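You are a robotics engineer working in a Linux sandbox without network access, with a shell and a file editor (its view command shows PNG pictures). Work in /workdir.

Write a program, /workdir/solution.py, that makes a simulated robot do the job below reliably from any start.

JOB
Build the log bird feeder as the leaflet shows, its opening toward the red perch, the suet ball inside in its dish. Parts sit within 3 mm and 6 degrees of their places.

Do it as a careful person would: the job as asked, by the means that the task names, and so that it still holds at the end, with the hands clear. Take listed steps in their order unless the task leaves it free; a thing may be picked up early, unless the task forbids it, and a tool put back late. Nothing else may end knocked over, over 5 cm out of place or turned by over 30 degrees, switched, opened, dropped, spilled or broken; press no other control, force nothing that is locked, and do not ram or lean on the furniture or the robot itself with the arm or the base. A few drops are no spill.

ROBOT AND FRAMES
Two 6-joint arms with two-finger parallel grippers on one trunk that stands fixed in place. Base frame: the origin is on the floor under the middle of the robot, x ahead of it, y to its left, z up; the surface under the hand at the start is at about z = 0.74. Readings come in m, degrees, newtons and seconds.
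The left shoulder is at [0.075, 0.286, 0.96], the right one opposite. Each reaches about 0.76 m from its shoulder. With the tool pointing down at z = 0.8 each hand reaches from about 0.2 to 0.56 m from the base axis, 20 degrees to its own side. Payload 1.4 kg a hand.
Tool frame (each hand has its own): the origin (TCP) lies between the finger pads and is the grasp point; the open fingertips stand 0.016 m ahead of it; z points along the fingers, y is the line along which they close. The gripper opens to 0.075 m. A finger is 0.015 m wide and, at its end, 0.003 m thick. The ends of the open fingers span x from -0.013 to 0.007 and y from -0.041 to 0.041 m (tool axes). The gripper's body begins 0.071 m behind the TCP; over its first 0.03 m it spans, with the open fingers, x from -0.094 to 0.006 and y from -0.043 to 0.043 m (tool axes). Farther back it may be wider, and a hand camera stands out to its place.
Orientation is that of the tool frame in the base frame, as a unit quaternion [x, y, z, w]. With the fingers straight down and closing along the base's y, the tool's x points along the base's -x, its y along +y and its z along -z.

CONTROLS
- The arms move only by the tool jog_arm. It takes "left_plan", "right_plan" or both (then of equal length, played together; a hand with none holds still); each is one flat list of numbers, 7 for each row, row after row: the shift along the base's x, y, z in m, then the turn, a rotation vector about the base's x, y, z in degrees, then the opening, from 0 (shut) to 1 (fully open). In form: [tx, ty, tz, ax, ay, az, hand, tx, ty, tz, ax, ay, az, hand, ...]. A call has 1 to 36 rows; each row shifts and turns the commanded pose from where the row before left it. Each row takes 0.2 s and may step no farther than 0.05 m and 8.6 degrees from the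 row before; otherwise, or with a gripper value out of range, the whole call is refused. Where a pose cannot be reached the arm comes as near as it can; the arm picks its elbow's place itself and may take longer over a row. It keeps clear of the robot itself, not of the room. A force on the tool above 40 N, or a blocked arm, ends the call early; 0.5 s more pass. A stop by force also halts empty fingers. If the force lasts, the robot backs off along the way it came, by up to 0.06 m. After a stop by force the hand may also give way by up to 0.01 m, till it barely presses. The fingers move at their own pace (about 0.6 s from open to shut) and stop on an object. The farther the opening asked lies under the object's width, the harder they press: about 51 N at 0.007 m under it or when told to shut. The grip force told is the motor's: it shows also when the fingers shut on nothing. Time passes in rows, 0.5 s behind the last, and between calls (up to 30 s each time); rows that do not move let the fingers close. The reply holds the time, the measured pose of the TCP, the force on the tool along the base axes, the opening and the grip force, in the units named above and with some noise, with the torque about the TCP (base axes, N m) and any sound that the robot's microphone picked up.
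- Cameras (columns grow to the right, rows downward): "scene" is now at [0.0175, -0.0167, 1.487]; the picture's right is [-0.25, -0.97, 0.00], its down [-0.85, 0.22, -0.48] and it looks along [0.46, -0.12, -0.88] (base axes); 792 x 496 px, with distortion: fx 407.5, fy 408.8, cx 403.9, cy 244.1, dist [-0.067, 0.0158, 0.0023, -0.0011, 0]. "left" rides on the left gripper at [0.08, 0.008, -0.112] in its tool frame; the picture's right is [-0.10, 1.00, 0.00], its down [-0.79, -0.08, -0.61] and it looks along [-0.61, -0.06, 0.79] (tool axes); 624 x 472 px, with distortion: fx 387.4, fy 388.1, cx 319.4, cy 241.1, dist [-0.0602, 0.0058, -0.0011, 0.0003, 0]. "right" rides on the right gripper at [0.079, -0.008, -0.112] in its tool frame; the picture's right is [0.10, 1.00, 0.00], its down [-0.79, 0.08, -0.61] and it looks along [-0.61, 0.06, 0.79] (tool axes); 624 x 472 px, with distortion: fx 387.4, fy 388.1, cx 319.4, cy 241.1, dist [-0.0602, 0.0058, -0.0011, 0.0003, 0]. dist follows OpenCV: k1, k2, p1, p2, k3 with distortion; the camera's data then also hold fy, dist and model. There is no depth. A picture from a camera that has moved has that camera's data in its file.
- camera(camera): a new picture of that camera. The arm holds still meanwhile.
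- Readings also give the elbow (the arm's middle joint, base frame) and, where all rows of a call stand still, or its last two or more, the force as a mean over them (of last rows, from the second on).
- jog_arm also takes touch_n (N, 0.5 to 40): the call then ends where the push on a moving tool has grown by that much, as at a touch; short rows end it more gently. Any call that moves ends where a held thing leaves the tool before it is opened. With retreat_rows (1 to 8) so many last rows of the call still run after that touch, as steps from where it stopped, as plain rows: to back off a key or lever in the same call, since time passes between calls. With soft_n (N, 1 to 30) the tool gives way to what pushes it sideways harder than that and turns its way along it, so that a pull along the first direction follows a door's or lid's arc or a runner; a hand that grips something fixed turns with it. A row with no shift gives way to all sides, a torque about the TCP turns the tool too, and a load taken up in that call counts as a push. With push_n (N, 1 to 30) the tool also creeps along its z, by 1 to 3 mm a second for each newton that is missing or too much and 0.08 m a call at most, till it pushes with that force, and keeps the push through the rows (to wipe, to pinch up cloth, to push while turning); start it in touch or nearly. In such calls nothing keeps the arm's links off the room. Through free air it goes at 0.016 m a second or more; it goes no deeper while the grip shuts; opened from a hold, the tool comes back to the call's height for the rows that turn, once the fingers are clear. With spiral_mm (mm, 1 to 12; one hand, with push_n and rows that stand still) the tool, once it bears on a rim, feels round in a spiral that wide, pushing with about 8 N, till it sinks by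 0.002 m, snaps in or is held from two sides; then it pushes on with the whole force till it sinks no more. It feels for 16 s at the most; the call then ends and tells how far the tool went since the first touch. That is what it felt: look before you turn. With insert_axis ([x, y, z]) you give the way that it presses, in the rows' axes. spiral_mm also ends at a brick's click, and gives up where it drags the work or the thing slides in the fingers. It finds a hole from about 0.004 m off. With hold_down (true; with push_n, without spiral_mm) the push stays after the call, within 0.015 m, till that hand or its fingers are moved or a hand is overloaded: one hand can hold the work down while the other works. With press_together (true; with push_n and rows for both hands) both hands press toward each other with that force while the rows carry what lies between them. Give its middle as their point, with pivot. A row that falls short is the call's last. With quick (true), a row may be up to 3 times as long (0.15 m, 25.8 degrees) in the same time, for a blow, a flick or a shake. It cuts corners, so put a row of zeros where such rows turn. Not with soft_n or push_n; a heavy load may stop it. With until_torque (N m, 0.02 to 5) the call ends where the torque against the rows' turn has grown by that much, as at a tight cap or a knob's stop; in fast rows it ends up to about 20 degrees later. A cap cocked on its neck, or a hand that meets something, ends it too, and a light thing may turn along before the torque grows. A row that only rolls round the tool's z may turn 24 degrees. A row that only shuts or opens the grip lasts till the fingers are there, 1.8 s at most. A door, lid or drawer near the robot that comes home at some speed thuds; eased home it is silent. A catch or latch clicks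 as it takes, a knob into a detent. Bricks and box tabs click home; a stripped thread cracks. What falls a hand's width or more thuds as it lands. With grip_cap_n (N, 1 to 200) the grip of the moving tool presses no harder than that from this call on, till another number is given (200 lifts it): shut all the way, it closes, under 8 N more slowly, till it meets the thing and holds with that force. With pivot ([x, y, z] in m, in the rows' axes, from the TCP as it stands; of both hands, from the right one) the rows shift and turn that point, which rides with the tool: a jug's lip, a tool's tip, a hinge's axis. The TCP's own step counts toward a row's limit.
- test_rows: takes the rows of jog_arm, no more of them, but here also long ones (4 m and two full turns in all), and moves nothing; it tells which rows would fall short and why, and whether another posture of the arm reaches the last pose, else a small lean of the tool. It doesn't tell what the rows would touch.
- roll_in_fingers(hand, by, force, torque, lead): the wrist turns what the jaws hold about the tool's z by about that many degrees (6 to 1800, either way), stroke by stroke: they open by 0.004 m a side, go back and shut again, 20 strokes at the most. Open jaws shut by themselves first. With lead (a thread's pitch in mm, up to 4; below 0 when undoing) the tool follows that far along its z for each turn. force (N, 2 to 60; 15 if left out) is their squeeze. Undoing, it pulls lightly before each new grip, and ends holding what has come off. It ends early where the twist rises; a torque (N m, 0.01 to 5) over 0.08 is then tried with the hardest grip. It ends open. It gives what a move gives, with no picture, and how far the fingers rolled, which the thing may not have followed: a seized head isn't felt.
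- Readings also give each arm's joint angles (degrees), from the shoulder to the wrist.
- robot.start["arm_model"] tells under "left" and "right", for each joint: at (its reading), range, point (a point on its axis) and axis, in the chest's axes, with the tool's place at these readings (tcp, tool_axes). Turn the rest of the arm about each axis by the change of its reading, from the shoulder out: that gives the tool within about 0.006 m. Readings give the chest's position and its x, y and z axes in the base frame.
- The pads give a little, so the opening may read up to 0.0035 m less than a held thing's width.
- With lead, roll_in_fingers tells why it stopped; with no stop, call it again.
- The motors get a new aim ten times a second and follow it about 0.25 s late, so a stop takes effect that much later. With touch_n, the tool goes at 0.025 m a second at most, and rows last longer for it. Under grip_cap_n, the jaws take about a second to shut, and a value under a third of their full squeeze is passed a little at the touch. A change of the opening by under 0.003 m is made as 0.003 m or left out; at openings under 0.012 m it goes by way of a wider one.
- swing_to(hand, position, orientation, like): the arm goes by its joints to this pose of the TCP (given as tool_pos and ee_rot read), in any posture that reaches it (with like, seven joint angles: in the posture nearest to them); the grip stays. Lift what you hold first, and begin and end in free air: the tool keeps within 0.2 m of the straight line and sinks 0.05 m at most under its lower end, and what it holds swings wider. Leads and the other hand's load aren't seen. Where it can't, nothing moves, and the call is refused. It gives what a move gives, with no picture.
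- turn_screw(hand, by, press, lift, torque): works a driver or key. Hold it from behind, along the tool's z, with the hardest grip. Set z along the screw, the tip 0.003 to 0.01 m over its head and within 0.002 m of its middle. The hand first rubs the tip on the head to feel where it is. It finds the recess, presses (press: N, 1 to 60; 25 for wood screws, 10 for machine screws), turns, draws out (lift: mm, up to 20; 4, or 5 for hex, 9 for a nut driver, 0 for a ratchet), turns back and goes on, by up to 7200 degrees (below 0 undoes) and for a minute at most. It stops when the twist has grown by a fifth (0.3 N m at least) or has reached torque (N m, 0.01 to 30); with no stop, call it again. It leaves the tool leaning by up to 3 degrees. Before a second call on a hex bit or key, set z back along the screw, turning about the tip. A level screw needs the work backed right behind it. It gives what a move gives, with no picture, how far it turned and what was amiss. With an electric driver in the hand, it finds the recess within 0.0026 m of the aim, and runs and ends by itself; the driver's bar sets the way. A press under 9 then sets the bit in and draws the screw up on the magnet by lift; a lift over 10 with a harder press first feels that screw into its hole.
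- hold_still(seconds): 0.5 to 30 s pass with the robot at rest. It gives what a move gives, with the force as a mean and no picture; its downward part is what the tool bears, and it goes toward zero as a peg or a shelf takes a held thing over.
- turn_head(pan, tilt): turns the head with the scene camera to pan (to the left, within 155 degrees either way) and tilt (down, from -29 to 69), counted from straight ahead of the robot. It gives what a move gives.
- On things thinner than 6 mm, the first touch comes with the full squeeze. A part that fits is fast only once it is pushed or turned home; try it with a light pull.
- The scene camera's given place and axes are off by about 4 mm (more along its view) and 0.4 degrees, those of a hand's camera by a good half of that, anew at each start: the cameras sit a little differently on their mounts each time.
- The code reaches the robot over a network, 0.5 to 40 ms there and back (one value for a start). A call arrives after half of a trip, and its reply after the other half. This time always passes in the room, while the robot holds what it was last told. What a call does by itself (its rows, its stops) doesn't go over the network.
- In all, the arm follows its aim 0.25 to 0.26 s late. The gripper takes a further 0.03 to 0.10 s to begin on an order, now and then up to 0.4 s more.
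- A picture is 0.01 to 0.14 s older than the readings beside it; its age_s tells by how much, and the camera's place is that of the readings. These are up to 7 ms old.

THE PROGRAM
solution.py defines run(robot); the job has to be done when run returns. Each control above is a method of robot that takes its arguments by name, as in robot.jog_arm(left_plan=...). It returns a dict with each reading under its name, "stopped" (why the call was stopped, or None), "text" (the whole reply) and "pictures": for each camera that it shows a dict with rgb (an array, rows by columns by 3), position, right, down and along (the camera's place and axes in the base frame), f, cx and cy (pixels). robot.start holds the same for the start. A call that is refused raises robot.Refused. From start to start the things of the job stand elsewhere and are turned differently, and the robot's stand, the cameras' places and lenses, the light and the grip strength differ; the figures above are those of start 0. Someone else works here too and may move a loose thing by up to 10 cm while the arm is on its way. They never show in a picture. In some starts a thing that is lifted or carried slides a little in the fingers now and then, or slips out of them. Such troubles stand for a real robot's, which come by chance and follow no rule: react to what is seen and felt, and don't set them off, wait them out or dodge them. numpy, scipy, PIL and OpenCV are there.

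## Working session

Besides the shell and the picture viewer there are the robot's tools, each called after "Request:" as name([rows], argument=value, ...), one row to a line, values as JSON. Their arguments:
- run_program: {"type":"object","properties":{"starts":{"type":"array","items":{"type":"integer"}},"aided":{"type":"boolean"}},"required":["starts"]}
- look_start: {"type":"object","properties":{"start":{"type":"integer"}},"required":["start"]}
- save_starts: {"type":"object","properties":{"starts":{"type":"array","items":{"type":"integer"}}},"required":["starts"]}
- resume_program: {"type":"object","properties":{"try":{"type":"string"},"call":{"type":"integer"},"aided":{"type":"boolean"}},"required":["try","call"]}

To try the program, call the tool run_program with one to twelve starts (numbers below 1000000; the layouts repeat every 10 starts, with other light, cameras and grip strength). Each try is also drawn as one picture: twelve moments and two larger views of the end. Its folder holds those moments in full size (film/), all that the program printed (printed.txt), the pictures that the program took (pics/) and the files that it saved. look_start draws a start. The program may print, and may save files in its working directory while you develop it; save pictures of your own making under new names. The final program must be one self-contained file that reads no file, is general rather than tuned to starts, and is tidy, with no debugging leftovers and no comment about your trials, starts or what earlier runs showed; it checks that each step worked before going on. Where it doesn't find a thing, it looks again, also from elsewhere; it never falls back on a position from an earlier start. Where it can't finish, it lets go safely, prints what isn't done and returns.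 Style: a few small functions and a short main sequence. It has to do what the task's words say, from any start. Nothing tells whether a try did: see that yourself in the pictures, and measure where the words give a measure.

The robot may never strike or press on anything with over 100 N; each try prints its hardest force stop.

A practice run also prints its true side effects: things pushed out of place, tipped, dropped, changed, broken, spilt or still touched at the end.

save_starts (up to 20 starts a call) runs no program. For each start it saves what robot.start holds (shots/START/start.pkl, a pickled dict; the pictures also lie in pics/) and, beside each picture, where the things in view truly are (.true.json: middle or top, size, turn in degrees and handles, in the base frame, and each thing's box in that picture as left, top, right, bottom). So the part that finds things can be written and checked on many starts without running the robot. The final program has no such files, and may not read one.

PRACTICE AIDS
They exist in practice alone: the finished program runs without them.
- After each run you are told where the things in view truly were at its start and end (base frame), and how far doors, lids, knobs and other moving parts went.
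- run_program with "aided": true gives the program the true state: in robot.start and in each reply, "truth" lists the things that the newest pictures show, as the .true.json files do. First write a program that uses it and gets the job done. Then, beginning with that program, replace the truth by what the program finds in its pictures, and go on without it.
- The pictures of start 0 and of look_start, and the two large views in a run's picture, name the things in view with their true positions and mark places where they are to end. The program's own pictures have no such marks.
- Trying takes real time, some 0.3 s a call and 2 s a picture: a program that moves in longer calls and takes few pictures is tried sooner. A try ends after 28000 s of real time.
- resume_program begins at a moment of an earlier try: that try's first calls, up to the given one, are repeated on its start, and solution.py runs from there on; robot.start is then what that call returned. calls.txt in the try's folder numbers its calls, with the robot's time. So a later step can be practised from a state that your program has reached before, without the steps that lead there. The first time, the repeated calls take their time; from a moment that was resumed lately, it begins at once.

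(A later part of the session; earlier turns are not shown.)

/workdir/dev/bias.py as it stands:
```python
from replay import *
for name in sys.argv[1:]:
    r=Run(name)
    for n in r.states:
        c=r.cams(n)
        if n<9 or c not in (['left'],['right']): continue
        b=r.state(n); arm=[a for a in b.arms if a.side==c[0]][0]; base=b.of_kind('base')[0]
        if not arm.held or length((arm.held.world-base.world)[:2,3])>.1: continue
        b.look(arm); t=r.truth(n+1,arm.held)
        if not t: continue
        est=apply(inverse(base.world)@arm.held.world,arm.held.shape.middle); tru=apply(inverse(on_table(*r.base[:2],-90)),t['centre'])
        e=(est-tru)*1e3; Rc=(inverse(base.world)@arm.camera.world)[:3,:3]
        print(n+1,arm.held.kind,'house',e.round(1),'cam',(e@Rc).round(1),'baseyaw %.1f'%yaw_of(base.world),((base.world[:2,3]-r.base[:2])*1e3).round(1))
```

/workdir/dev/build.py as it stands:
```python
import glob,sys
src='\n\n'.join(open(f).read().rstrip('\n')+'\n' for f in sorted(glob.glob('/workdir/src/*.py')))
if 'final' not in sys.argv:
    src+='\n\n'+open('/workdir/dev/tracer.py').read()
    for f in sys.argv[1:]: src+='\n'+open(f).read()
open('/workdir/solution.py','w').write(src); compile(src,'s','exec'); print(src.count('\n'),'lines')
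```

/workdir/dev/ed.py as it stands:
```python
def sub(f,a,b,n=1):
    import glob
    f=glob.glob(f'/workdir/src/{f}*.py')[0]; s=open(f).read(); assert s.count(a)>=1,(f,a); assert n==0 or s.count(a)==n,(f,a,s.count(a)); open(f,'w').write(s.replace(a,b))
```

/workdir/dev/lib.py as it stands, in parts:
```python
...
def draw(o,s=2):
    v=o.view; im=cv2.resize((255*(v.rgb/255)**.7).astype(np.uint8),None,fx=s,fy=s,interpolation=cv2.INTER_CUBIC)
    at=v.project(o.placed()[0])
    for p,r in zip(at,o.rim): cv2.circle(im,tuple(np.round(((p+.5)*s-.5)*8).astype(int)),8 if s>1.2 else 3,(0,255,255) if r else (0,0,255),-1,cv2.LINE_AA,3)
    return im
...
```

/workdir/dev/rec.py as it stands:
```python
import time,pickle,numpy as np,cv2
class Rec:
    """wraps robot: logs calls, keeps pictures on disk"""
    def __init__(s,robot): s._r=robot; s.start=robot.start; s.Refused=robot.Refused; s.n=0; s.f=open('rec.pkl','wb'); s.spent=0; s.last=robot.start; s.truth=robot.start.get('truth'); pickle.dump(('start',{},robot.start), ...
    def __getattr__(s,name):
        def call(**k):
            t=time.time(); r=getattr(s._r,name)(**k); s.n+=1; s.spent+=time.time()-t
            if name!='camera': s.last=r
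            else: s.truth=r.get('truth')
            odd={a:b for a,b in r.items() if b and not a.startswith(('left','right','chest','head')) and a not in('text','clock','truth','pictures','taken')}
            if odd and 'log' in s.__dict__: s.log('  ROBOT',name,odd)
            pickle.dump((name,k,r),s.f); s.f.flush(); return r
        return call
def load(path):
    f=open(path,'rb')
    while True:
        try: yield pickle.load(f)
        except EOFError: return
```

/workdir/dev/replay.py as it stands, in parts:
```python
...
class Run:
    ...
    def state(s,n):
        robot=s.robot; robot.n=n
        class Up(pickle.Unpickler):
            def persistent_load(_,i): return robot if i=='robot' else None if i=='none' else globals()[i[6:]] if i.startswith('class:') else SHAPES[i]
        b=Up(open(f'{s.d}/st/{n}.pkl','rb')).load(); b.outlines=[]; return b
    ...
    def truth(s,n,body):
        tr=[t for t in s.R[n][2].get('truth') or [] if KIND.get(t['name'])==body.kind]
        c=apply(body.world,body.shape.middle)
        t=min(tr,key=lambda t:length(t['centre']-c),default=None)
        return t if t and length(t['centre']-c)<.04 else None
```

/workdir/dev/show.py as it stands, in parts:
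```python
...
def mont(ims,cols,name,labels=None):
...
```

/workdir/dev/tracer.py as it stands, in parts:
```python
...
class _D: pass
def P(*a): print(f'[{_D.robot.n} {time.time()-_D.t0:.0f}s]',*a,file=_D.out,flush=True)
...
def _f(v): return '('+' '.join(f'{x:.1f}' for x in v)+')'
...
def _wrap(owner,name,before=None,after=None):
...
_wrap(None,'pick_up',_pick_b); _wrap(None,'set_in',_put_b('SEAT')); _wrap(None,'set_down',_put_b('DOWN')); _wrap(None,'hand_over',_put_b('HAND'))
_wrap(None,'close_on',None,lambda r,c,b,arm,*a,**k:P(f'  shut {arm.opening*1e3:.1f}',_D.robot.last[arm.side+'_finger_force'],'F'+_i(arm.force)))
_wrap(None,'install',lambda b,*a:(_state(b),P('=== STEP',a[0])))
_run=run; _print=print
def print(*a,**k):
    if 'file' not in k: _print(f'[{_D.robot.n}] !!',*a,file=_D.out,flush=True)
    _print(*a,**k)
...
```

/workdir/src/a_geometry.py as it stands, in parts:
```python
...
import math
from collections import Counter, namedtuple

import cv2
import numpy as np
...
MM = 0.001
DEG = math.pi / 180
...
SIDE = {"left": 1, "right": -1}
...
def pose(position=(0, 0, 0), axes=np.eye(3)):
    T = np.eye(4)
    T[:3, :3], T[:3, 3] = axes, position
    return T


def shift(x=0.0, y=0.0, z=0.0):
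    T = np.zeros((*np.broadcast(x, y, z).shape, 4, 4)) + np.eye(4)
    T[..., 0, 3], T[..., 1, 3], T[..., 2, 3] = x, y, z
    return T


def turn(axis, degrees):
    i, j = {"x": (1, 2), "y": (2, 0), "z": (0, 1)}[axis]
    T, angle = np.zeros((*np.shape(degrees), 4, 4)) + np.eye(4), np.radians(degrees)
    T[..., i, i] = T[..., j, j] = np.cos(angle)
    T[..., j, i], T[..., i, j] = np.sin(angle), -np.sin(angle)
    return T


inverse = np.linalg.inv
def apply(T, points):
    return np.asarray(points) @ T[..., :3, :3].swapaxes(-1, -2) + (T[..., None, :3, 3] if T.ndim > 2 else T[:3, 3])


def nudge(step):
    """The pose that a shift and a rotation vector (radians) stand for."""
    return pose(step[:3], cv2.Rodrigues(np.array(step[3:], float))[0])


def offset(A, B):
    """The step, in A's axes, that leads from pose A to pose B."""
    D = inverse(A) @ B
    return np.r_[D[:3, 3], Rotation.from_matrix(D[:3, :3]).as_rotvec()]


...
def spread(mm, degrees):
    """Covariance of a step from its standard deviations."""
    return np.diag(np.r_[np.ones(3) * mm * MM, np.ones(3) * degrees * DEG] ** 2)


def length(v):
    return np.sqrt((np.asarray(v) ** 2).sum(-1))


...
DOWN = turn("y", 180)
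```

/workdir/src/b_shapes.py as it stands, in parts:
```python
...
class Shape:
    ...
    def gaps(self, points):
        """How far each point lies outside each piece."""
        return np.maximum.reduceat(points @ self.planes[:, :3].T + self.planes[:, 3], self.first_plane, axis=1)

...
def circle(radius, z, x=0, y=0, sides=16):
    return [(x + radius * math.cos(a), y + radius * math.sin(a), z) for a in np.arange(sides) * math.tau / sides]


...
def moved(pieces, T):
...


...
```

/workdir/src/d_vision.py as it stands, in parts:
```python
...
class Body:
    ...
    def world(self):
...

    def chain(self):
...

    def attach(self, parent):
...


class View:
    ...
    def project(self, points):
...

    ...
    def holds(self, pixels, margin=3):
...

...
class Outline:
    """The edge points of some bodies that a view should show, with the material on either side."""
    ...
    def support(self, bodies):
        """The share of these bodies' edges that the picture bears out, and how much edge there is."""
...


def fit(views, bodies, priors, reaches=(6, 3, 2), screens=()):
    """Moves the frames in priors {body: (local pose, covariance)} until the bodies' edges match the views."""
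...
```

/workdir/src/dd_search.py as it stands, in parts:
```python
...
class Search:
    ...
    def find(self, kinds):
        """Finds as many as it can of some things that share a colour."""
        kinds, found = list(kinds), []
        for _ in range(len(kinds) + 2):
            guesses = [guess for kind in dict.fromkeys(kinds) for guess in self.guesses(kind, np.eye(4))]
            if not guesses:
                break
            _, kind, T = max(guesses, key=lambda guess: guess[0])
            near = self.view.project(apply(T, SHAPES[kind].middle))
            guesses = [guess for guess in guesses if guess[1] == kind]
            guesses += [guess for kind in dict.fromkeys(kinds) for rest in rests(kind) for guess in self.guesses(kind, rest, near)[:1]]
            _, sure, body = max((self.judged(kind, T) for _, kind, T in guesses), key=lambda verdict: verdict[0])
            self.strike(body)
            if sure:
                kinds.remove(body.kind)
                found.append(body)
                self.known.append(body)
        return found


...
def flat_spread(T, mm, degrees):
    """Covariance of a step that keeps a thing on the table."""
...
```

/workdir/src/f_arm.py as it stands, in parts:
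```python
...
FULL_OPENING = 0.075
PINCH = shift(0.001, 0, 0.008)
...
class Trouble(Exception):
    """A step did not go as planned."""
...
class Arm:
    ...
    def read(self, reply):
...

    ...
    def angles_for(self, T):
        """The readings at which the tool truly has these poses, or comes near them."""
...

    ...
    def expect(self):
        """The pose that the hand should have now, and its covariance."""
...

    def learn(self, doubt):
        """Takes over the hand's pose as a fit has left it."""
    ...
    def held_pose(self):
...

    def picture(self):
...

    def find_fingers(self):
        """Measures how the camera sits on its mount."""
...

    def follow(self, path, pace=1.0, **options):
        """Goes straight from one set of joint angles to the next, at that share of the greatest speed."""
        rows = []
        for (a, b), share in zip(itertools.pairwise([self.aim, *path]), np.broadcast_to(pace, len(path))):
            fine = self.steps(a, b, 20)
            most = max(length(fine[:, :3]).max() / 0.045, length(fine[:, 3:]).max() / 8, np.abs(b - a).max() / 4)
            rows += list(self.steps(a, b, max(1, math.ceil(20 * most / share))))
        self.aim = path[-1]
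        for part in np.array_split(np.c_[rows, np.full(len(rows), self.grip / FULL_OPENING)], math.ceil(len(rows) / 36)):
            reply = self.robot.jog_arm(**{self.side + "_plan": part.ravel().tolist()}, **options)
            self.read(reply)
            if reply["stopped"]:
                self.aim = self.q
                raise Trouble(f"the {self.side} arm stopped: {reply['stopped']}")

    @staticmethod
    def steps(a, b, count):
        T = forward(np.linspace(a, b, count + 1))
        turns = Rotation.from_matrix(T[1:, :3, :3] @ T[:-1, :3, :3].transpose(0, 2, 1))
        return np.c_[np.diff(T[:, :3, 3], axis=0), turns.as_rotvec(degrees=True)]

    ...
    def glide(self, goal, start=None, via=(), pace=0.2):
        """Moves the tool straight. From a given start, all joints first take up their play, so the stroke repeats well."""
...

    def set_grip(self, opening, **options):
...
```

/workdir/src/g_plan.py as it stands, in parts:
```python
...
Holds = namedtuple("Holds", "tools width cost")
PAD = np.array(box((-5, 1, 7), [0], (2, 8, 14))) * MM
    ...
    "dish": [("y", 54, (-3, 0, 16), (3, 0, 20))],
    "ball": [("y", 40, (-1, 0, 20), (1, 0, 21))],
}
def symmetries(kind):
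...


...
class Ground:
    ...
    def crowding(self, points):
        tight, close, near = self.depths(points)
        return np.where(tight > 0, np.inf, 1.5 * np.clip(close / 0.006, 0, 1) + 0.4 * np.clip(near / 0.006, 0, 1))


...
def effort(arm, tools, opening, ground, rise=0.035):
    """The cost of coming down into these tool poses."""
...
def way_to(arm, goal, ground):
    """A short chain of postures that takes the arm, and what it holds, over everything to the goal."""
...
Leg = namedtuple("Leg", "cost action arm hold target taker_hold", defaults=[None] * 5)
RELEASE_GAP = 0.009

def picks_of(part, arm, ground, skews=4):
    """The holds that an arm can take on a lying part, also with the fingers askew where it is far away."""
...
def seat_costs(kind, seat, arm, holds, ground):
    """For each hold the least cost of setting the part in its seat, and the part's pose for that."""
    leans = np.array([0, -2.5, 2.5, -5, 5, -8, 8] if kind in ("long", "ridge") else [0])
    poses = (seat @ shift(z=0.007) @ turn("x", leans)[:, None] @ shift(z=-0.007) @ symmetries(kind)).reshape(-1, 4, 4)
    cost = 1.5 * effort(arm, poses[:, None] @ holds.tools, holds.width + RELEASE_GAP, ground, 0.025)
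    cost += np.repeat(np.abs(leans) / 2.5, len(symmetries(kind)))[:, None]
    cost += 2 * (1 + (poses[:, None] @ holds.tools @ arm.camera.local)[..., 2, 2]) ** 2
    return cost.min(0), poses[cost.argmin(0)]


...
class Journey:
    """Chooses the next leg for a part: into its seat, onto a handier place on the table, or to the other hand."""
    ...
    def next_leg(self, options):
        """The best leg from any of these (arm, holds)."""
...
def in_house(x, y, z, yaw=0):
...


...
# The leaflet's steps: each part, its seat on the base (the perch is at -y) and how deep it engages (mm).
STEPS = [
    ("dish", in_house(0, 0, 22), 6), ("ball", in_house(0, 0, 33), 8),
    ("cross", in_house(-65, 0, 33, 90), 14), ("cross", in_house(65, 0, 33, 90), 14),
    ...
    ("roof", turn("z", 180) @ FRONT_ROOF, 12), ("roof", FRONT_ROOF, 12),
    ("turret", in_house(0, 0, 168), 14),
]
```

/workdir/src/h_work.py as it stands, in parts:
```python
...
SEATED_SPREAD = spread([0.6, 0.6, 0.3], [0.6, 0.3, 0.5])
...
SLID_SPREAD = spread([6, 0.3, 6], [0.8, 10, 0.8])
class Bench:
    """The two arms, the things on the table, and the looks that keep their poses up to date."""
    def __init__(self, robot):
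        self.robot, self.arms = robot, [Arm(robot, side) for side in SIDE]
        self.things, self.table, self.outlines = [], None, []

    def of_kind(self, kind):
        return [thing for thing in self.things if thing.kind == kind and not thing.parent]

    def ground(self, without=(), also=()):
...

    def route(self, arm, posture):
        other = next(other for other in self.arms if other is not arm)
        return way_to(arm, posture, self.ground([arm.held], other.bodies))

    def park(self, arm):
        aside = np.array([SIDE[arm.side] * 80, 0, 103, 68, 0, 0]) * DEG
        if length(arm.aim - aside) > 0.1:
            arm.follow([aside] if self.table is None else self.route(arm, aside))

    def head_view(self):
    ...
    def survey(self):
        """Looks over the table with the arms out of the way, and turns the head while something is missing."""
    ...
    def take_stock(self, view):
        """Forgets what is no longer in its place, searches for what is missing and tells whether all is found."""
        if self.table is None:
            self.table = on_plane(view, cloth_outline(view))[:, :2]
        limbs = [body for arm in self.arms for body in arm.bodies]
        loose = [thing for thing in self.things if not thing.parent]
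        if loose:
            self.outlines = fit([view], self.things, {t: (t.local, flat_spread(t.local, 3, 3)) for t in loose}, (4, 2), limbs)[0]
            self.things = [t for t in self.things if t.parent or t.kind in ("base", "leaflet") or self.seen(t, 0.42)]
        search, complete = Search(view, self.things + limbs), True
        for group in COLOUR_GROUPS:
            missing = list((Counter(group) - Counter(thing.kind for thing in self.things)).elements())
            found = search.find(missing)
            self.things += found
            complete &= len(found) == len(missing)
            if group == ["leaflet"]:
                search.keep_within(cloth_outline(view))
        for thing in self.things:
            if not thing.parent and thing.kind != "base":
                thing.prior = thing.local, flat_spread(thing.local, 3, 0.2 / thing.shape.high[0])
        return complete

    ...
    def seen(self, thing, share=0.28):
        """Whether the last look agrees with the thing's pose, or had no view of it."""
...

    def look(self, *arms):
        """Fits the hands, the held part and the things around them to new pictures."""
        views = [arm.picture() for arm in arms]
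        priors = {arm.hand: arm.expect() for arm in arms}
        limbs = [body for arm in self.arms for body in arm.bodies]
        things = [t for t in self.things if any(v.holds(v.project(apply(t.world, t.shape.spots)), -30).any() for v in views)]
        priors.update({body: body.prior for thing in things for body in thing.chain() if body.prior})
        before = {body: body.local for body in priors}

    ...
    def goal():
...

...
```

```bash
cd /workdir/dev; cat > t.py <<'E'
from ed import sub
sub('b_','''        buried = [self.gaps(rows[:, :3] + s * beside)[:, same].min(1) < 0 for s in (1, -1)]
        return rows[~buried[0] & ~buried[1]]
''','''        beyond = (rows[:, 6:9] + rows[:, 9:12]) * 0.2 * MM
        on_a, on_b, on_both = (self.gaps(rows[:, :3] + step)[:, same].min(1) < 0 for step in (beside, -beside, beyond))
        hollow = on_both & (on_a != on_b) & (radius > MM)
        rows[on_a, 6:9] *= -1
        rows[on_b, 9:12] *= -1
        rows[hollow, 13] = -0.1 * MM
        return rows[hollow | ~(on_a | on_b)]
''')
sub('b_','''with points along its edges."""''','''with points along its edges.

    Hollow edges get a radius below zero."""''')
sub('b_','circle(20 * math.cos(a), 20 + 20 * math.sin(a), sides=20)','circle(20.5 * math.cos(a), 20 + 20.5 * math.sin(a), sides=20)')
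sub('d_','''        use = (rim | (front_a & (bend < 0.7))) & view.holds(view.project(apply(T, s.points)))
        return np.c_[s.points + s.radius[:, None] * rounded, s.along * sign * np.linalg.det(T), s.spacing, s.material, rim,
                     np.full(len(rim), index)][use]
''','''        use = np.where(rim, s.radius >= 0, front_a & (bend < 0.7)) & view.holds(view.project(apply(T, s.points)))
        apart = s.face_a - s.face_b
        brighter = np.sign((apart * out * sign).sum(1) * s.radius) * (apart @ T[2, :3]) * ~rim
        return np.c_[s.points + s.radius[:, None] * rounded, s.along * sign * np.linalg.det(T), s.spacing, s.material, rim,
                     np.full(len(rim), index), brighter][use]
''')
sub('d_','self.points, self.along, self.spacing = rows[:, :3], rows[:, 3:6], rows[:, 6]','self.points, self.along, self.spacing, self.brighter = rows[:, :3], rows[:, 3:6], rows[:, 6], rows[:, 10]')
sub('d_','''        quality = here ** 2''','''        rise = np.sign((colour[:, 4:-2] - colour[:, 2:-4]).sum(2))
        fitting *= np.where(rise * self.brighter[:, None] < -0.5, 0.25, 1)
        quality = here ** 2''')
sub('d_','np.where(self.rim, 0.4, 0.2))','0.4)')
sub('d_','''def align_roughly(''','''def refit(views, part, mover, priors, screens):
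    """Fits one part from several guesses (local pose, covariance) and keeps the best; the first one is preferred."""
    results = []
    for prior in priors:
        mover.local = prior[0]
        outlines, _ = fit(views, [part], {mover: prior}, (12, 5, 3, 2), screens)
        score = sum((share - 0.15) * amount for share, amount in (outline.support([part]) for outline in outlines))
        results.append((score if results else 1.05 * score + 0.5, mover.local))
    mover.local = max(results, key=lambda result: result[0])[1]
    return results


def align_roughly(''')
sub('h_','HELD_SPREAD = spread([1, 0.2, 1], [0.4, 1, 0.4])\nSLID_SPREAD = spread([6, 0.3, 6], [0.8, 10, 0.8])','HELD_SPREAD = spread([1, 0.6, 1], [0.6, 1, 0.6])\nSLID_SPREAD = spread([6, 0.6, 6], [0.8, 10, 0.8])')
E
python t.py; cat > t.py <<'E'
from replay import *
r=Run('12_3')
for n in (99,101,103,109,201,245):
    b=r.state(n); arm=b.arms[1]; b.look(arm); p=arm.held; v=b.outlines[0].view; t=time.time()
    scr=[t for t in b.things if t is not p]+arm.bodies
    res=refit([v],p,arm.pinch,[(arm.pinch.local@p.local@shift(d*MM)@inverse(p.local),SLID_SPREAD/4) for d in (0,-14,-9,-4,4,9,14)],scr)
    print(n,time.time()-t)
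    for s,l in res: print('  %.1f'%s,offset(PINCH,l)*U,(apply(arm.hand.world@l@p.local,p.shape.middle)-r.truth(n+1,p)['centre'])*1e3-[-2.9,7.8,0])
E
python t.py
```

```text
99 0.1120762825012207
  39.0 [ 9.28 -0.05 -6.37  0.25  1.03 -0.56] [1.31 2.23 0.51]
  42.9 [11.7  -0.12 -8.14  0.3   0.52 -0.5 ] [-1.63  2.13  0.78]
  42.6 [11.77 -0.12 -8.12  0.34  0.46 -0.53] [-1.67  2.13  0.74]
  41.4 [11.48 -0.12 -8.11  0.24  0.66 -0.44] [-1.44  2.13  0.86]
  25.7 [ 2.53  0.12 -1.09  0.33  2.02 -0.88] [ 9.73  2.48 -0.5 ]
  19.7 [-3.88  0.38  4.63  0.36  2.63 -1.25] [18.13  2.84 -2.  ]
  19.4 [-3.35  0.4   3.7   0.45  2.83 -1.28] [17.16  2.83 -1.52]
101 0.15278267860412598
  19.5 [ 6.41  0.6  -3.6   0.11  5.03  0.62] [ 6.26  0.47 -1.48]
  33.2 [ 8.91  0.77 -2.96 -0.   -1.05  0.38] [ 5.16  0.68 -2.55]
  32.8 [ 8.85  0.77 -2.86  0.03 -1.08  0.39] [ 5.27  0.68 -2.59]
  32.5 [ 8.73  0.77 -2.71  0.04 -1.06  0.42] [ 5.45  0.68 -2.66]
  8.9 [0.32 0.65 2.86 0.24 1.51 0.38] [15.27  0.47 -3.19]
  4.2 [-8.6   0.53 12.16 -0.1   1.73  0.66] [27.76  0.33 -6.28]
  4.0 [-12.59   0.41  11.68   0.26  -0.69   0.72] [31.12  0.09 -3.4 ]
103 0.1441960334777832
  37.7 [ 8.75  0.9  -2.5  -0.07 -1.1   0.39] [ 3.7   0.88 -3.92]
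  13.3 [19.04  0.94 -9.1  -0.24 -4.42  0.46] [-8.18  0.86 -2.93]
  16.3 [13.91  0.74 -6.85 -0.43 -1.92  0.74] [-2.86  0.71 -2.64]
  36.5 [ 8.74  0.9  -2.51 -0.09 -1.11  0.4 ] [ 3.7   0.89 -3.91]
  37.2 [ 8.63  0.89 -2.45 -0.11 -1.06  0.45] [ 3.83  0.87 -3.91]
  35.7 [ 8.59  0.89 -2.45 -0.21 -1.03  0.51] [ 3.86  0.89 -3.9 ]
  14.4 [-3.36  0.65  3.22 -0.04 -2.3   0.59] [17.17  0.71 -2.62]
109 0.14950227737426758
  42.7 [ 8.83  1.07 -3.04  0.01 -0.66  0.44] [ 4.34  1.05 -2.75]
  17.4 [20.76  1.34 -9.31 -0.32 -0.94  0.26] [-9.09  1.22 -3.49]
  19.5 [15.49  1.28 -6.28 -0.14  0.89  0.21] [-3.21  1.21 -3.62]
  39.7 [ 8.82  1.04 -3.05  0.05 -0.68  0.46] [ 4.34  1.02 -2.74]
  40.1 [ 8.79  1.08 -2.97  0.   -0.69  0.45] [ 4.41  1.06 -2.8 ]
  38.3 [ 8.52  1.02 -2.88 -0.1  -0.38  0.61] [ 4.65  1.01 -2.77]
  15.3 [-3.71  0.95  3.56 -0.14 -2.05  0.72] [18.63  1.12 -1.76]
201 0.15950512886047363
  25.7 [ 0.76 -0.04 -1.22  0.64  0.08 -0.16] [-0.25  0.28  0.3 ]
  5.1 [-5.87  0.34 -3.86  0.57 -0.59  0.91] [4.75 0.5  5.61]
  20.0 [-2.09  0.53  3.13  0.39 -0.97  0.58] [ 4.28  0.76 -2.23]
  24.5 [ 0.53 -0.   -0.83  0.68 -0.05 -0.12] [0.13 0.31 0.07]
  25.4 [ 0.93 -0.08 -1.5   0.6   0.15 -0.18] [-0.53  0.26  0.46]
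  24.9 [ 1.37 -0.17 -2.24  0.59  0.37 -0.28] [-1.26  0.19  0.9 ]
  2.6 [11.77 -0.14 -6.13  0.62 -3.01  0.05] [-11.95   0.22   0.91]
245 0.14760398864746094
  48.7 [ 1.26 -0.21 -1.86  0.04 -0.88  0.15] [-1.23  1.09  1.95]
  34.7 [17.78  0.02 -3.24 -0.14  4.02 -0.22] [-0.74 17.92 -0.41]
  30.2 [ 5.5  -0.19 -1.79 -0.03 -0.96  0.16] [-1.19  5.31  1.75]
  46.0 [ 1.28 -0.21 -1.88  0.03 -0.86  0.15] [-1.23  1.11  1.96]
  45.8 [ 1.23 -0.21 -1.82  0.03 -0.91  0.15] [-1.22  1.05  1.93]
  38.7 [-3.78 -0.1  -1.23  0.13  1.74 -0.13] [-0.96 -3.86 -0.05]
  29.9 [-14.71  -0.1   -0.64   0.13   1.89  -0.13] [ -0.97 -14.8   -0.23]
```

```bash
cd /workdir/dev; cat > t.py <<'E'
from replay import *
r=Run('12_3'); ims=[]
for n in (99,109):
    b=r.state(n); arm=b.arms[1]; b.look(arm); p=arm.held; v=b.outlines[0].view; t=time.time()
    scr=[t for t in b.things if t is not p]+arm.bodies
    for s in ([11.7,-.1,-8.1,.3,.5,-.5],[8.8,1,-3,0,-.7,.4]):
        res=refit([v],p,arm.pinch,[(PINCH@nudge(s/U),SLID_SPREAD/4)],scr); s,l=res[0]
        print('  %.1f'%s,offset(PINCH,l)*U,(apply(arm.hand.world@l@p.local,p.shape.middle)-r.truth(n+1,p)['centre'])*1e3-[-2.9,7.8,0],r.truth(n+1,p)['tilt'])
        ims.append(draw(Outline(v,[p],scr),3)[:900,780:1260])
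mont(ims,4,'a')
E
python t.py
```

```text
  44.8 [11.61 -0.13 -8.14  0.27  0.58 -0.45] [-1.55  2.12  0.83] 0
  46.9 [11.59 -0.02 -7.89 -0.12  0.46 -0.29] [-1.39  2.28  0.64] 0
  33.7 [ 9.16  0.9  -3.69  0.   -0.56  0.44] [ 3.72  0.88 -2.38] 1
  42.6 [ 8.9   1.11 -3.05  0.06 -0.67  0.34] [ 4.27  1.09 -2.79] 1
```

View /workdir/view/a.png

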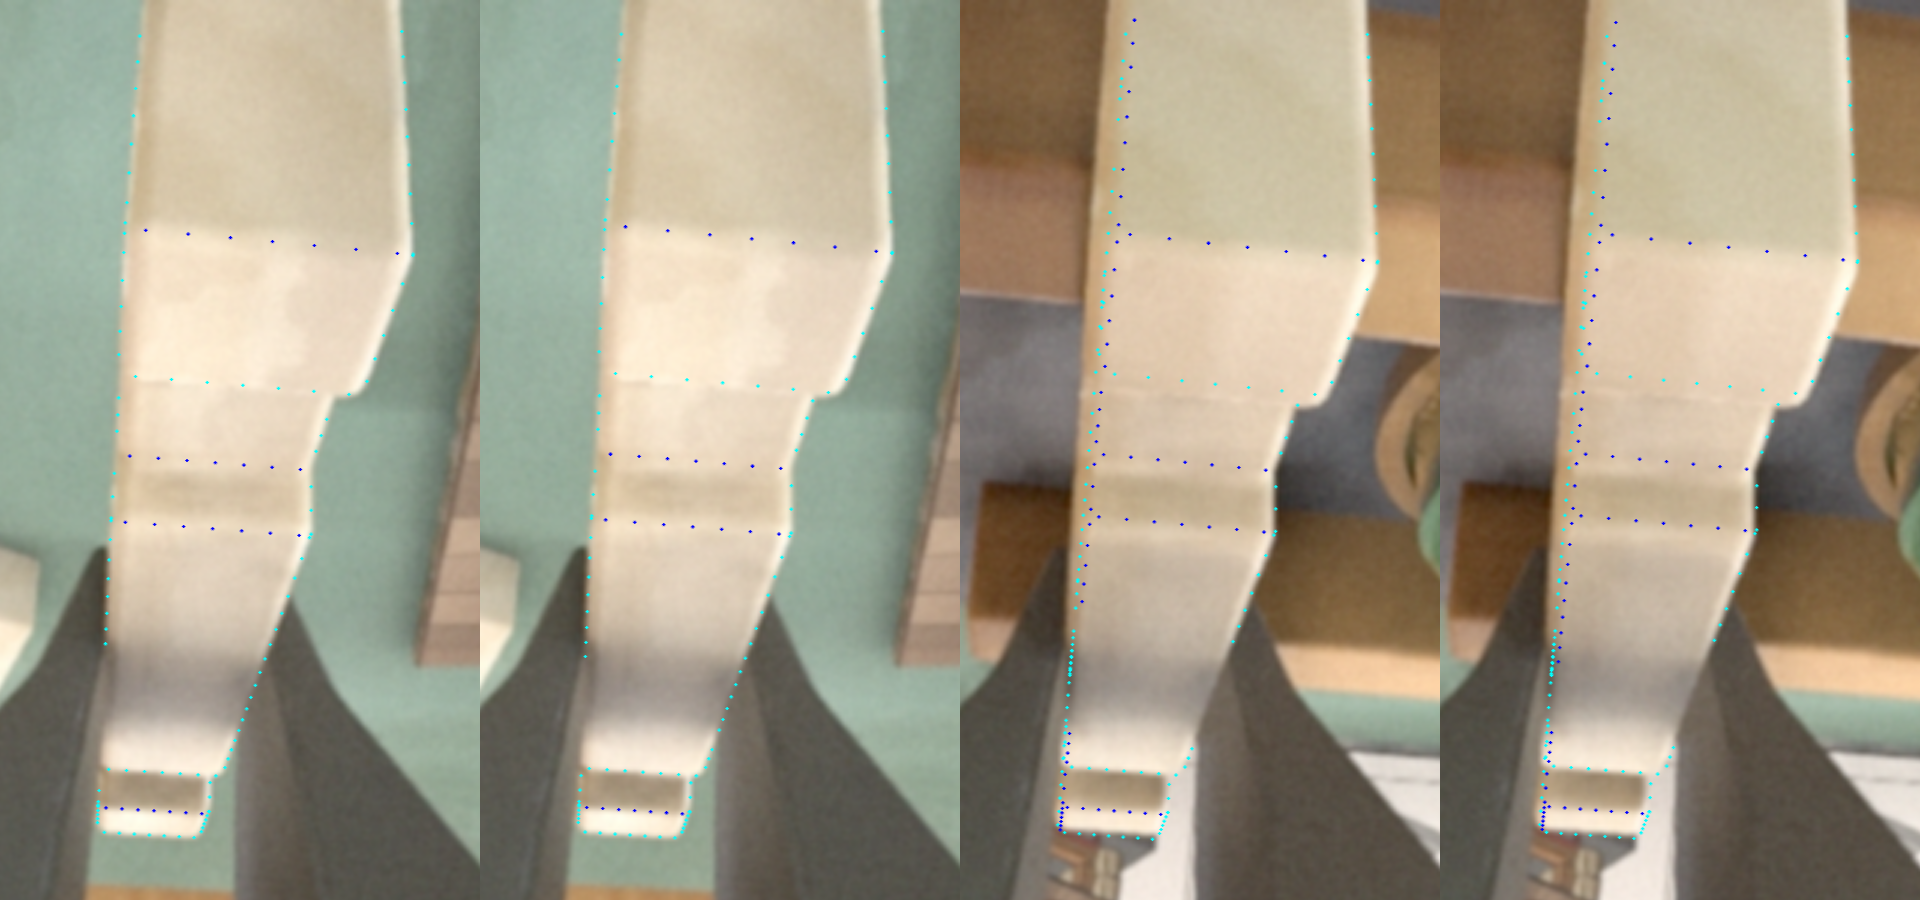

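View /workdir/runs/012_start3/film.png

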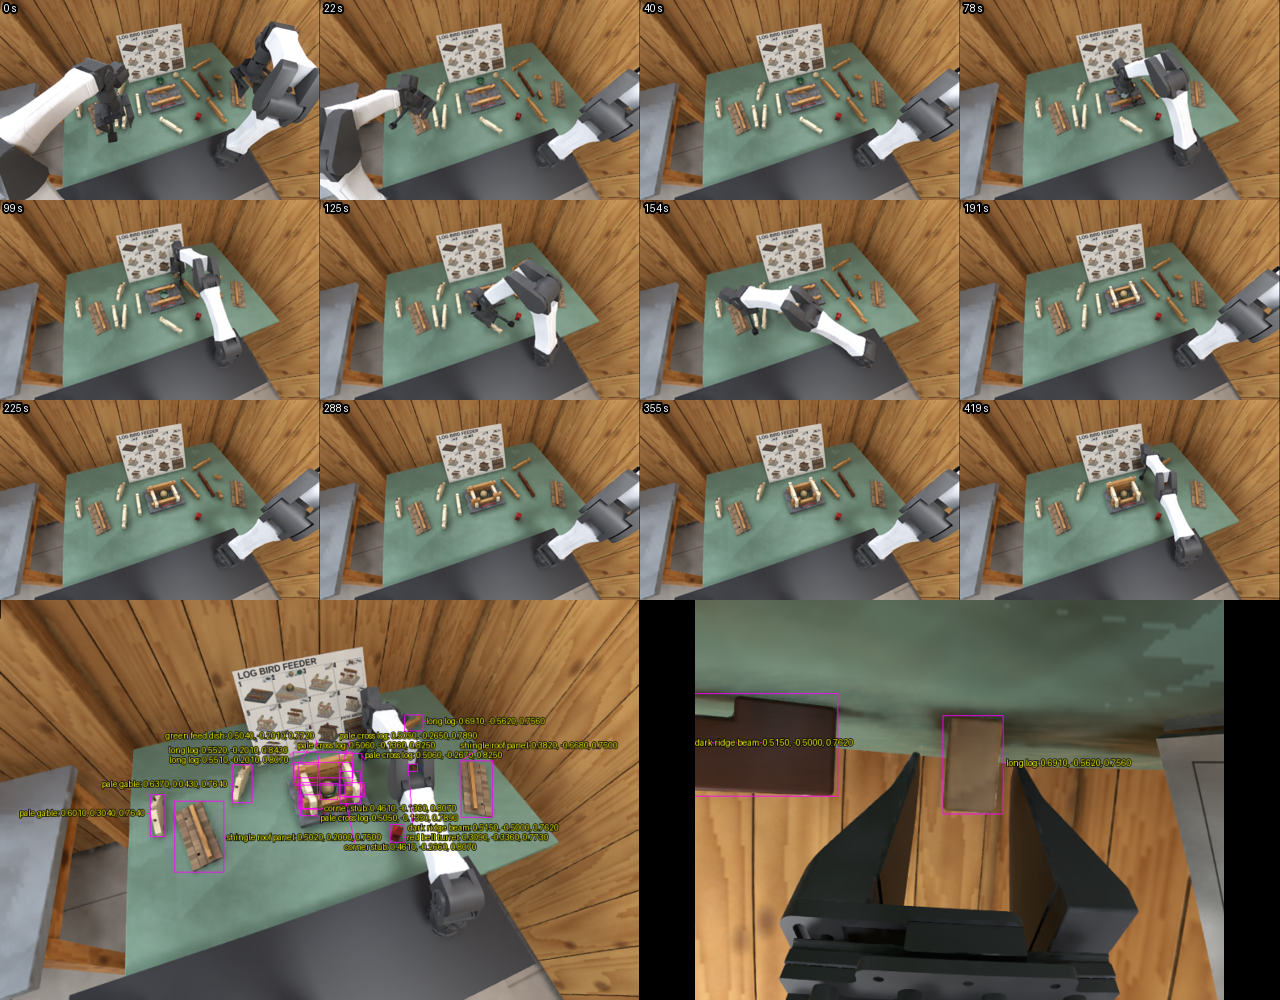

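```bash
cd /workdir/dev; cat > t.py <<'E'
from ed import sub
import re
s=open('../src/d_vision.py').read(); a=s.index('def refit('); b=s.index('def align_roughly(')
s=s[:a]+s[b:]+'''

def refit(views, part, mover, covariance, screens, guesses=()):
    """Searches widely for a pose of one part that matches the views clearly better, and tells whether there is one."""
    def rated(start, reaches=(12, 5, 3, 2), freedom=1):
        mover.local = start
        outlines, _ = fit(views, [part], {mover: (first, covariance * freedom)}, reaches, screens)
        return sum((share - 0.1) * amount for share, amount in (o.support([part]) for o in outlines)), mover.local

    first = mover.local
    to_beat = rated(first, (2,), 1e-4)[0]
    align_roughly(views[0], [part], mover, covariance, screens)
    results = [rated(start) for start in (mover.local, first, *guesses)]
    mover.local = max(results, key=itemgetter(0))[1]
    within = inverse(mover.world) @ part.world
    results += [rated(start) for start in mover.local @ within @ shift(np.array([-14, -9, -4, 4, 9, 14]) * MM) @ inverse(within)]
    score, best = max(results, key=itemgetter(0))
    mover.local = best if score > 1.1 * to_beat + 1.5 else first
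    return mover.local is best
'''
open('../src/d_vision.py','w').write(s)
sub('a_','from collections import Counter, namedtuple\n','from collections import Counter, namedtuple\nfrom operator import itemgetter\n')
sub('dd_','key=lambda guess: guess[0]','key=itemgetter(0)'); sub('dd_','key=lambda verdict: verdict[0]','key=itemgetter(0)')
sub('g_','''    poses = (seat @ shift(z=0.007)''','''    poses = (seat @ shift(z=0.007 + RELEASE_HEIGHT)''')
sub('g_','RELEASE_GAP = 0.009','RELEASE_GAP, RELEASE_HEIGHT = 0.009, 0.002')
sub('g_','''STEPS = [
    ("dish", in_house(0, 0, 22), 6), ("ball", in_house(0, 0, 33), 8),''','''Step = namedtuple("Step", "kind seat depth")
STEPS = [Step(kind, seat, depth * MM) for kind, seat, depth in [
    ("dish", in_house(0, 0, 22), 7), ("ball", in_house(0, 0, 26), 20),''')
sub('g_','''    ("turret", in_house(0, 0, 168), 14),
]''','''    ("turret", in_house(0, 0, 168), 14),
]]''')
sub('g_','''    poses = (seat @ shift(z=0.007 + RELEASE_HEIGHT)''','''    seat = seat @ shift(z=0.007 if kind == "ball" else RELEASE_HEIGHT)
    poses = (seat @ shift(z=0.007)''')
sub('g_','(-1, 0, 20), (1, 0, 21))','(-1, 0, 21), (1, 0, 22))')
sub('g_','''        return np.where(tight > 0, np.inf, 1.5''','''        return np.where(tight > 0.002, np.inf, np.maximum(tight, 0) / 0.0004 + 1.5''')
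sub('f_','''                raise Trouble(f"the {self.side} arm stopped: {reply['stopped']}")
''','''                raise Trouble(f"the {self.side} arm stopped: {reply['stopped']}")
            if self.held and self.empty():
                raise Trouble(f"the {self.held.kind} has slipped out of the fingers")

    def empty(self):
        return self.opening < 0.0025
''')
s=open('../src/h_work.py').read()
a=s.index('    def look(self'); 
s=s[:a]+'''    def look(self, *arms, at=None, guesses=()):
        """Fits the hands and the things around them to new pictures; a part looked at may have moved."""
        views = [arm.picture() for arm in arms]
        hands = {arm.hand: arm.expect() for arm in arms}
        things = [t for t in self.things if any(v.holds(v.project(apply(t.world, t.shape.spots)), -30).any() for v in views)]
        movers = [body for body in dict.fromkeys(b for thing in things for b in thing.chain()) if body.prior]
        before = {body: body.local for body in [*hands, *movers]}
        held = [arm.held for arm in self.arms if arm.held]
        standing = [thing for thing in things if thing not in held]

        def attempt(poses, searches=(), reaches=(10, 5, 3, 2)):
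            place(poses)
            for search in searches:
                align_roughly(*search)
            self.outlines, doubts = fit(views, things, hands | {body: body.prior for body in movers}, reaches, self.limbs)
            return self.support(things)[0], self.outlines, doubts, {body: body.local for body in before}

        best = attempt(before)
        if self.support(standing)[0] < 0.45 or any(doubt[:3, :3].trace() > 0.007 ** 2 for _, doubt in hands.values()):
            searches = [(view, standing, hand, hands[hand][1], self.limbs + held) for hand, view in zip(hands, views)]
            best = max(best, attempt(before, searches), key=itemgetter(0))
        place(best[3])
        if at in things and self.find_again(views, at, guesses):
            best = attempt({}, reaches=(4, 2))
        share, self.outlines, doubts, _ = best
        if share < 0.2:
            return place(before)
        for arm in arms:
            arm.learn(doubts[arm.hand])
        for thing in standing:
            if thing.prior and not thing.parent:
                thing.prior = thing.local, doubts[thing] + flat_spread(thing.local, 0.5, 0.4)

    def find_again(self, views, part, guesses):
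        """Tests whether a part has slid in the fingers, been moved on the table or missed its seat."""
        mover = part if part.prior else part.parent
        freedom = SLID_SPREAD if mover is not part else UNSEATED_SPREAD if part.parent else flat_spread(part.local, 12, 10)
        moved_on = refit(views, part, mover, freedom, [t for t in self.things if t is not part] + self.limbs, guesses)
        if moved_on:
            mover.prior = mover.local, mover.prior[1]
        return moved_on

    def look_from(self, arm, point, bearings, **options):
        """Looks at a point along whichever of some bearings suits the arm."""
        bearing, tilt, distance = np.meshgrid(bearings, [0, 10, 20, 30], [0.09, 0.11, 0.14])
        tools = (pose(point) @ turn("z", bearing) @ turn("y", -tilt) @ DOWN @ shift(z=-distance)).reshape(-1, 4, 4)
        cost = effort(arm, shift(z=-0.015) @ tools, arm.opening, self.ground(), 0.015) + (distance * 10 - tilt / 60).ravel()
        if np.isfinite(cost.min()):
            arm.follow(self.route(arm, arm.angles_for(tools[cost.argmin()])))
        self.look(arm, **options)

    def get_to_know(self, arm):
        """Looks at the table from several postures to learn the arm's errors."""
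        arm.find_fingers()
        near = sorted(self.things, key=lambda thing: length(thing.world[:2, 3] - arm.shoulder[:2, 3]))[:8]
        bearings = sorted(math.atan2(*(thing.world - arm.shoulder)[1::-1, 3]) / DEG for thing in near)
        for posture in ((bearings[4], 30, 80, 62, 0, 0), (bearings[2], 35, 85, 45, 0, 70), (bearings[5], 22, 108, 22, 0, -35)):
            arm.follow(self.route(arm, np.multiply(posture, DEG)))
            self.look(arm)
        self.park(arm)


def place(poses):
    for body, local in poses.items():
        body.local = local


# ---------------------------------------------------------------- handling the parts

UP = np.array([0, 0, 1.0])
GRIP_FORCE = {"ball": 3.5, "dish": 16, "turret": 25}
AIM_CHANGES = np.array([(0, 0), (0, 0), (-2.5, 0), (2.5, 0), (0, 2), (0, -2)]) * MM


def stray(points, T, wanted, way):
    """How far points at one pose lie from those at another: the most across a way, and the most along it."""
    apart = apply(T, points) - apply(wanted, points)
    return length(apart - np.outer(apart @ way, way)).max(), (apart @ way).max()


def hover(bench, arm, part, goal, way, tolerance, helpers=(), first_gap=0.0):
    """Travels to where goal() says, from the given way, and corrects by sight until the hand is there."""
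    for attempt in range(5):
        gap = first_gap * (attempt == 0)
        start = pose(way * (gap + 0.015)) @ goal()
        far = attempt == 0 or length((start - arm.hand.world)[:3, 3]) > 0.04
        arm.glide(pose(way * gap) @ goal(), start, bench.route(arm, arm.angles_for(start))[:-1] if far else ())
        arm.aim = arm.q + arm.lag
        bench.look(arm, *helpers, at=part)
        points = apply(arm.held_pose(), arm.held.shape.corners * 0.7) if arm.held else PAD
        if stray(points, arm.hand.world, goal(), way)[0] < tolerance and not gap:
            return


def close_on(arm, part, hold, approach):
    miss = offset(part.world @ approach, arm.hand.world) * [1, 0, 1, 0, 1, 0]
    arm.set_grip(0, grip_cap_n=GRIP_FORCE.get(part.kind, 200))
    if arm.opening < hold.width * 0.6:
        arm.set_grip(hold.width + 0.02)
        raise Trouble(f"the fingers missed the {part.kind}")
    arm.held, arm.pinch.local, arm.pinch.prior = part, PINCH, (PINCH, GRIPPED_SPREAD)
    part.local, part.parent, part.prior = inverse(hold.tools @ nudge(miss) @ PINCH), arm.pinch, None


def measure_hold(bench, arm, *helpers):
    bench.look(arm, *helpers, at=arm.held)
    arm.pinch.prior = arm.pinch.local, HELD_SPREAD


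def let_go(arm, way, distance=0.045, onto=None):
    part, arm.held = arm.held, None
    if part.parent is arm.pinch:
        part.attach(onto)
        part.prior = part.local, spread(1, 1)
    arm.set_grip(arm.opening + RELEASE_GAP)
    arm.glide(pose(way * distance) @ arm.hand.world, pace=0.3)


def pick_up(bench, arm, part, pick):
    def above():
        if not bench.seen(part):
            raise Trouble(f"the {part.kind} is not where it was")
        return shift(z=0.045) @ part.world @ pick.approach

    arm.grip = pick.opening
    hover(bench, arm, part, above, UP, 0.005)
    for _ in range(3):
        start = shift(z=0.04) @ part.world @ pick.approach
        arm.glide(part.world @ pick.approach, start, [arm.angles_for(start)])
        bench.look(arm)
        if stray(PAD, arm.hand.world, part.world @ pick.approach, UP)[0] < 0.003:
            break
    close_on(arm, part, pick, pick.approach)
    arm.glide(shift(z=0.045) @ arm.hand.world, pace=0.3)
    measure_hold(bench, arm)


def set_down(bench, arm, spot):
    part = arm.held
    hover(bench, arm, part, lambda: shift(z=0.015) @ spot @ inverse(arm.held_pose()), UP, 0.008)
    arm.glide(spot @ inverse(arm.held_pose()))
    let_go(arm, UP)
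    part.local = spot


def set_in(bench, arm, target, step):
    """Lowers the held part into its seat, and lets go once it is seen to have engaged."""
    part, way = arm.held, (bench.base.world @ step.seat)[:3, 2]
    for change in AIM_CHANGES:
        aim = target @ shift(*change)
        hover(bench, arm, part, lambda: pose(way * (step.depth + 0.002)) @ aim @ inverse(arm.held_pose()), way, 0.0015, first_gap=0.012)
        arm.glide(aim @ inverse(arm.held_pose()), pace=0.12)
        bench.look(arm, at=part)
        if stray(part.shape.corners * 0.6, part.world, target, way)[1] < step.depth * 0.33:
            break
        arm.glide(pose(way * (step.depth + 0.01)) @ arm.hand.world)
    else:
        raise Trouble(f"the {part.kind} does not go into its seat")
    from_above = abs(arm.hand.world[:3, 1] @ way) < 0.5
    let_go(arm, way if from_above else -arm.hand.world[:3, 2], onto=bench.base)


def check_seat(bench, arm, part, step):
    """Looks from aside whether a part that was let go sits in its seat."""
    let_go_at = part.local
    seat = min(step.seat @ symmetries(part.kind), key=lambda T: length(offset(T, part.local)[3:]))
    for bearings in ([40, 50, 60], [-40, -50, -60]):
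        part.local, part.prior = seat, (seat, spread([3, 3, 0.5], 0.5) if part.kind == "ball" else SEATED_SPREAD)
        bench.look_from(arm, apply(part.world, part.shape.middle), np.multiply(bearings, -SIDE[arm.side]), at=part, guesses=[let_go_at])
        error = offset(seat @ pose(part.shape.middle), part.local @ pose(part.shape.middle))
        if length(error[:3]) < (0.006 if part.kind == "ball" else 0.0027) and (part.kind == "ball" or length(error[3:]) < 4 * DEG):
            bench.seated.append(part)
            return
    raise Trouble(f"the {part.kind} does not sit right")


def hand_over(bench, giver, meeting, hold):
    part, taker = giver.held, bench.other(giver)
    giver.follow(bench.route(giver, giver.angles_for(meeting @ inverse(giver.held_pose()))), 0.8)
    taker.grip, way = min(hold.width + 0.025, FULL_OPENING), -(part.world @ hold.tools)[:3, 2]
    hover(bench, taker, part, lambda: part.world @ hold.tools @ shift(z=-0.04), way, 0.0025, [giver], 0.025)
    taker.glide(part.world @ hold.tools)
    bench.look(taker, giver)
    close_on(taker, part, hold, hold.tools)
    let_go(giver, -giver.hand.world[:3, 2], 0.06)
    measure_hold(bench, taker, giver)
    bench.park(giver)


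def back_off(bench):
    """After trouble: forgets a part that has left the fingers, and draws the hands back."""
    for arm in sorted(bench.arms, key=lambda arm: bool(arm.held)):
        if arm.held and arm.empty():
            bench.things.remove(arm.held)
            arm.held = None
        if not bench.parked(arm):
            arm.glide(shift(z=0.03) @ arm.hand.world if arm.held else arm.hand.world @ shift(z=-0.04))
            if not arm.held:
                bench.park(arm)


# ---------------------------------------------------------------- the job

def easiest(bench, parts, ground):
    """Of some parts the one that is easiest to pick up: the cost, the part and each arm's picks."""
    for skews in (3, 60):
        options = [(part, [(arm, picks_of(part, arm, ground, skews)) for arm in bench.arms]) for part in parts]
        best = min(((min(picks.cost.min(initial=99) for _, picks in each), part, each) for part, each in options), key=itemgetter(0))
        if best[0] < 4:
            break
    return best


def carry_on(bench, arm, step):
    """Takes the held part one leg further: to its seat if it is due, else to a handier place."""
    part = arm.held
    hold = Holds(inverse(arm.held_pose())[None], np.array([arm.opening]), np.zeros(1))
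    leg = journey(bench, part, step).next_leg([(arm, hold)])
    if leg.action == "seat":
        set_in(bench, arm, leg.target, step)
        check_seat(bench, arm, part, step)
    elif leg.action == "table":
        set_down(bench, arm, leg.target)
    elif leg.action == "hand":
        hand_over(bench, arm, leg.target, leg.taker_hold)
    else:
        raise Trouble(f"there is no way on with the {part.kind}")


def journey(bench, part, step):
    return Journey(part.kind, bench.base.world @ step.seat if part.kind == step.kind else None, bench.arms, bench.ground([part]))


def fetch(bench, step):
    bench.survey()
    if not bench.base or not bench.loose(step.kind):
        raise Trouble(f"the base or the {step.kind} is not to be seen")
    parts = [part for part in bench.loose(step.kind) if part.parent] or bench.loose(step.kind)
    _, part, options = easiest(bench, parts, bench.ground())
    leg = journey(bench, part, step).next_leg(options)
    if not leg.action:
        raise Trouble(f"the {part.kind} is out of reach")
    pick_up(bench, leg.arm, part, leg.hold)
    return leg.arm


def install(bench, number):
    step = STEPS[number]
    for _ in range(8):
        try:
            carry_on(bench, next((arm for arm in bench.arms if arm.held), None) or fetch(bench, step), step)
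        except Trouble as trouble:
            print(f"Trying again: {trouble}")
            back_off(bench)
        if len(bench.seated) > number:
            return True
    return False


def run(robot):
    bench = Bench(robot)
    bench.survey()
    for arm in bench.arms:
        bench.get_to_know(arm)
    for number in range(len(STEPS)):
        if not install(bench, number):
            print("Not done:", ", ".join(step.kind for step in STEPS[number:]))
            break
    for arm in bench.arms:
        bench.park(arm)
'''
open('../src/h_work.py','w').write(s)
sub('h_','''        self.things, self.table, self.outlines = [], None, []

    def of_kind(self, kind):
        return [thing for thing in self.things if thing.kind == kind and not thing.parent]
''','''        self.limbs = [body for arm in self.arms for body in arm.bodies]
        self.things, self.seated, self.table, self.outlines = [], [], None, []

    @property
    def base(self):
        return next(iter(self.loose("base")), None)

    def loose(self, kind):
        return [thing for thing in self.things if thing.kind == kind and thing not in self.seated]

    def other(self, arm):
        return self.arms[arm is self.arms[0]]
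''')
sub('h_','''        other = next(other for other in self.arms if other is not arm)
        return way_to(arm, posture, self.ground([arm.held], other.bodies))

    def park(self, arm):
        aside = np.array([SIDE[arm.side] * 80, 0, 103, 68, 0, 0]) * DEG
        if length(arm.aim - aside) > 0.1:
            arm.follow([aside] if self.table is None else self.route(arm, aside))
''','''        return way_to(arm, posture, self.ground([arm.held], self.other(arm).bodies))

    def parked(self, arm):
        return length(arm.aim - ASIDE[arm.side]) < 0.1

    def park(self, arm):
        if not self.parked(arm):
            arm.follow([ASIDE[arm.side]] if self.table is None else self.route(arm, ASIDE[arm.side]))
''')
sub('h_','''        limbs = [body for arm in self.arms for body in arm.bodies]
        loose''','''        loose''')
sub('h_','(4, 2), limbs)','(4, 2), self.limbs)'); sub('h_','self.things + limbs)','self.things + self.limbs)')
sub('h_','HELD_SPREAD = spread([1, 0.6, 1], [0.6, 1, 0.6])\nSLID_SPREAD = spread([6, 0.6, 6], [0.8, 10, 0.8])','''UNSEATED_SPREAD = spread([5, 3, 4], [8, 4, 3])
GRIPPED_SPREAD = spread([1, 0.7, 1], [0.6, 1, 0.6])
HELD_SPREAD = spread([0.3, 0.05, 0.3], [0.1, 0.4, 0.1])
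SLID_SPREAD = spread([5, 0.05, 5], [0.1, 10, 0.1])
ASIDE = {side: np.array([sign * 80, 0, 103, 68, 0, 0]) * DEG for side, sign in SIDE.items()}''')
E
python t.py; python - <<'E'
s=open('/workdir/dev/tracer.py').read()
s=s.replace("lambda r,c,b,arm,*a,**k:P(f'  shut","lambda r,c,arm,*a,**k:P(f'  shut").replace("P('=== STEP',a[0])","P('=== STEP',a[0],STEPS[a[0]].kind)")
s=s.replace("_run=run;","_wrap(None,'refit',lambda v,p,m,*a:m.local,lambda r,c,v,p,m,*a:r and P('  REFIT',p.kind,_f(offset(c,m.local)*_U)))\ndef _chk(b,arm,part,step):\n    _D.goal=lambda: min((offset(T,part.local) for T in step.seat@symmetries(part.kind)),key=lambda e:length(e[3:])); P('  CHECK')\n_wrap(None,'check_seat',_chk)\n_run=run;")
open('/workdir/dev/tracer.py','w').write(s)
E
sed -i "s/b.of_kind('base')\[0\]/b.base/" bias.py; python build.py
cat > lg.sh <<'E'
#!/bin/bash
# short log: lg.sh RUN [START]
for d in /workdir/runs/$(printf %03d $1)_start${2:-*}; do echo "#### $d"; grep -v "  look\|survey True 19 gone \[\] new \[\]\|CHECK\|  shut\|=== STEP\|ROBOT" $d/out.txt | cut -c1-200; done
E
cat > seg.sh <<'E'
#!/bin/bash
# seg.sh RUN START from to
awk -v a=$3 -v b=$4 '{n=substr($1,2)+0; if($1!~/^\[/) n=p; p=n; if(n>=a&&n<=b) print}' /workdir/runs/$(printf %03d $1)_start$2/out.txt | cut -c1-230
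E
chmod +x *.sh
```

```text
1616 lines
```

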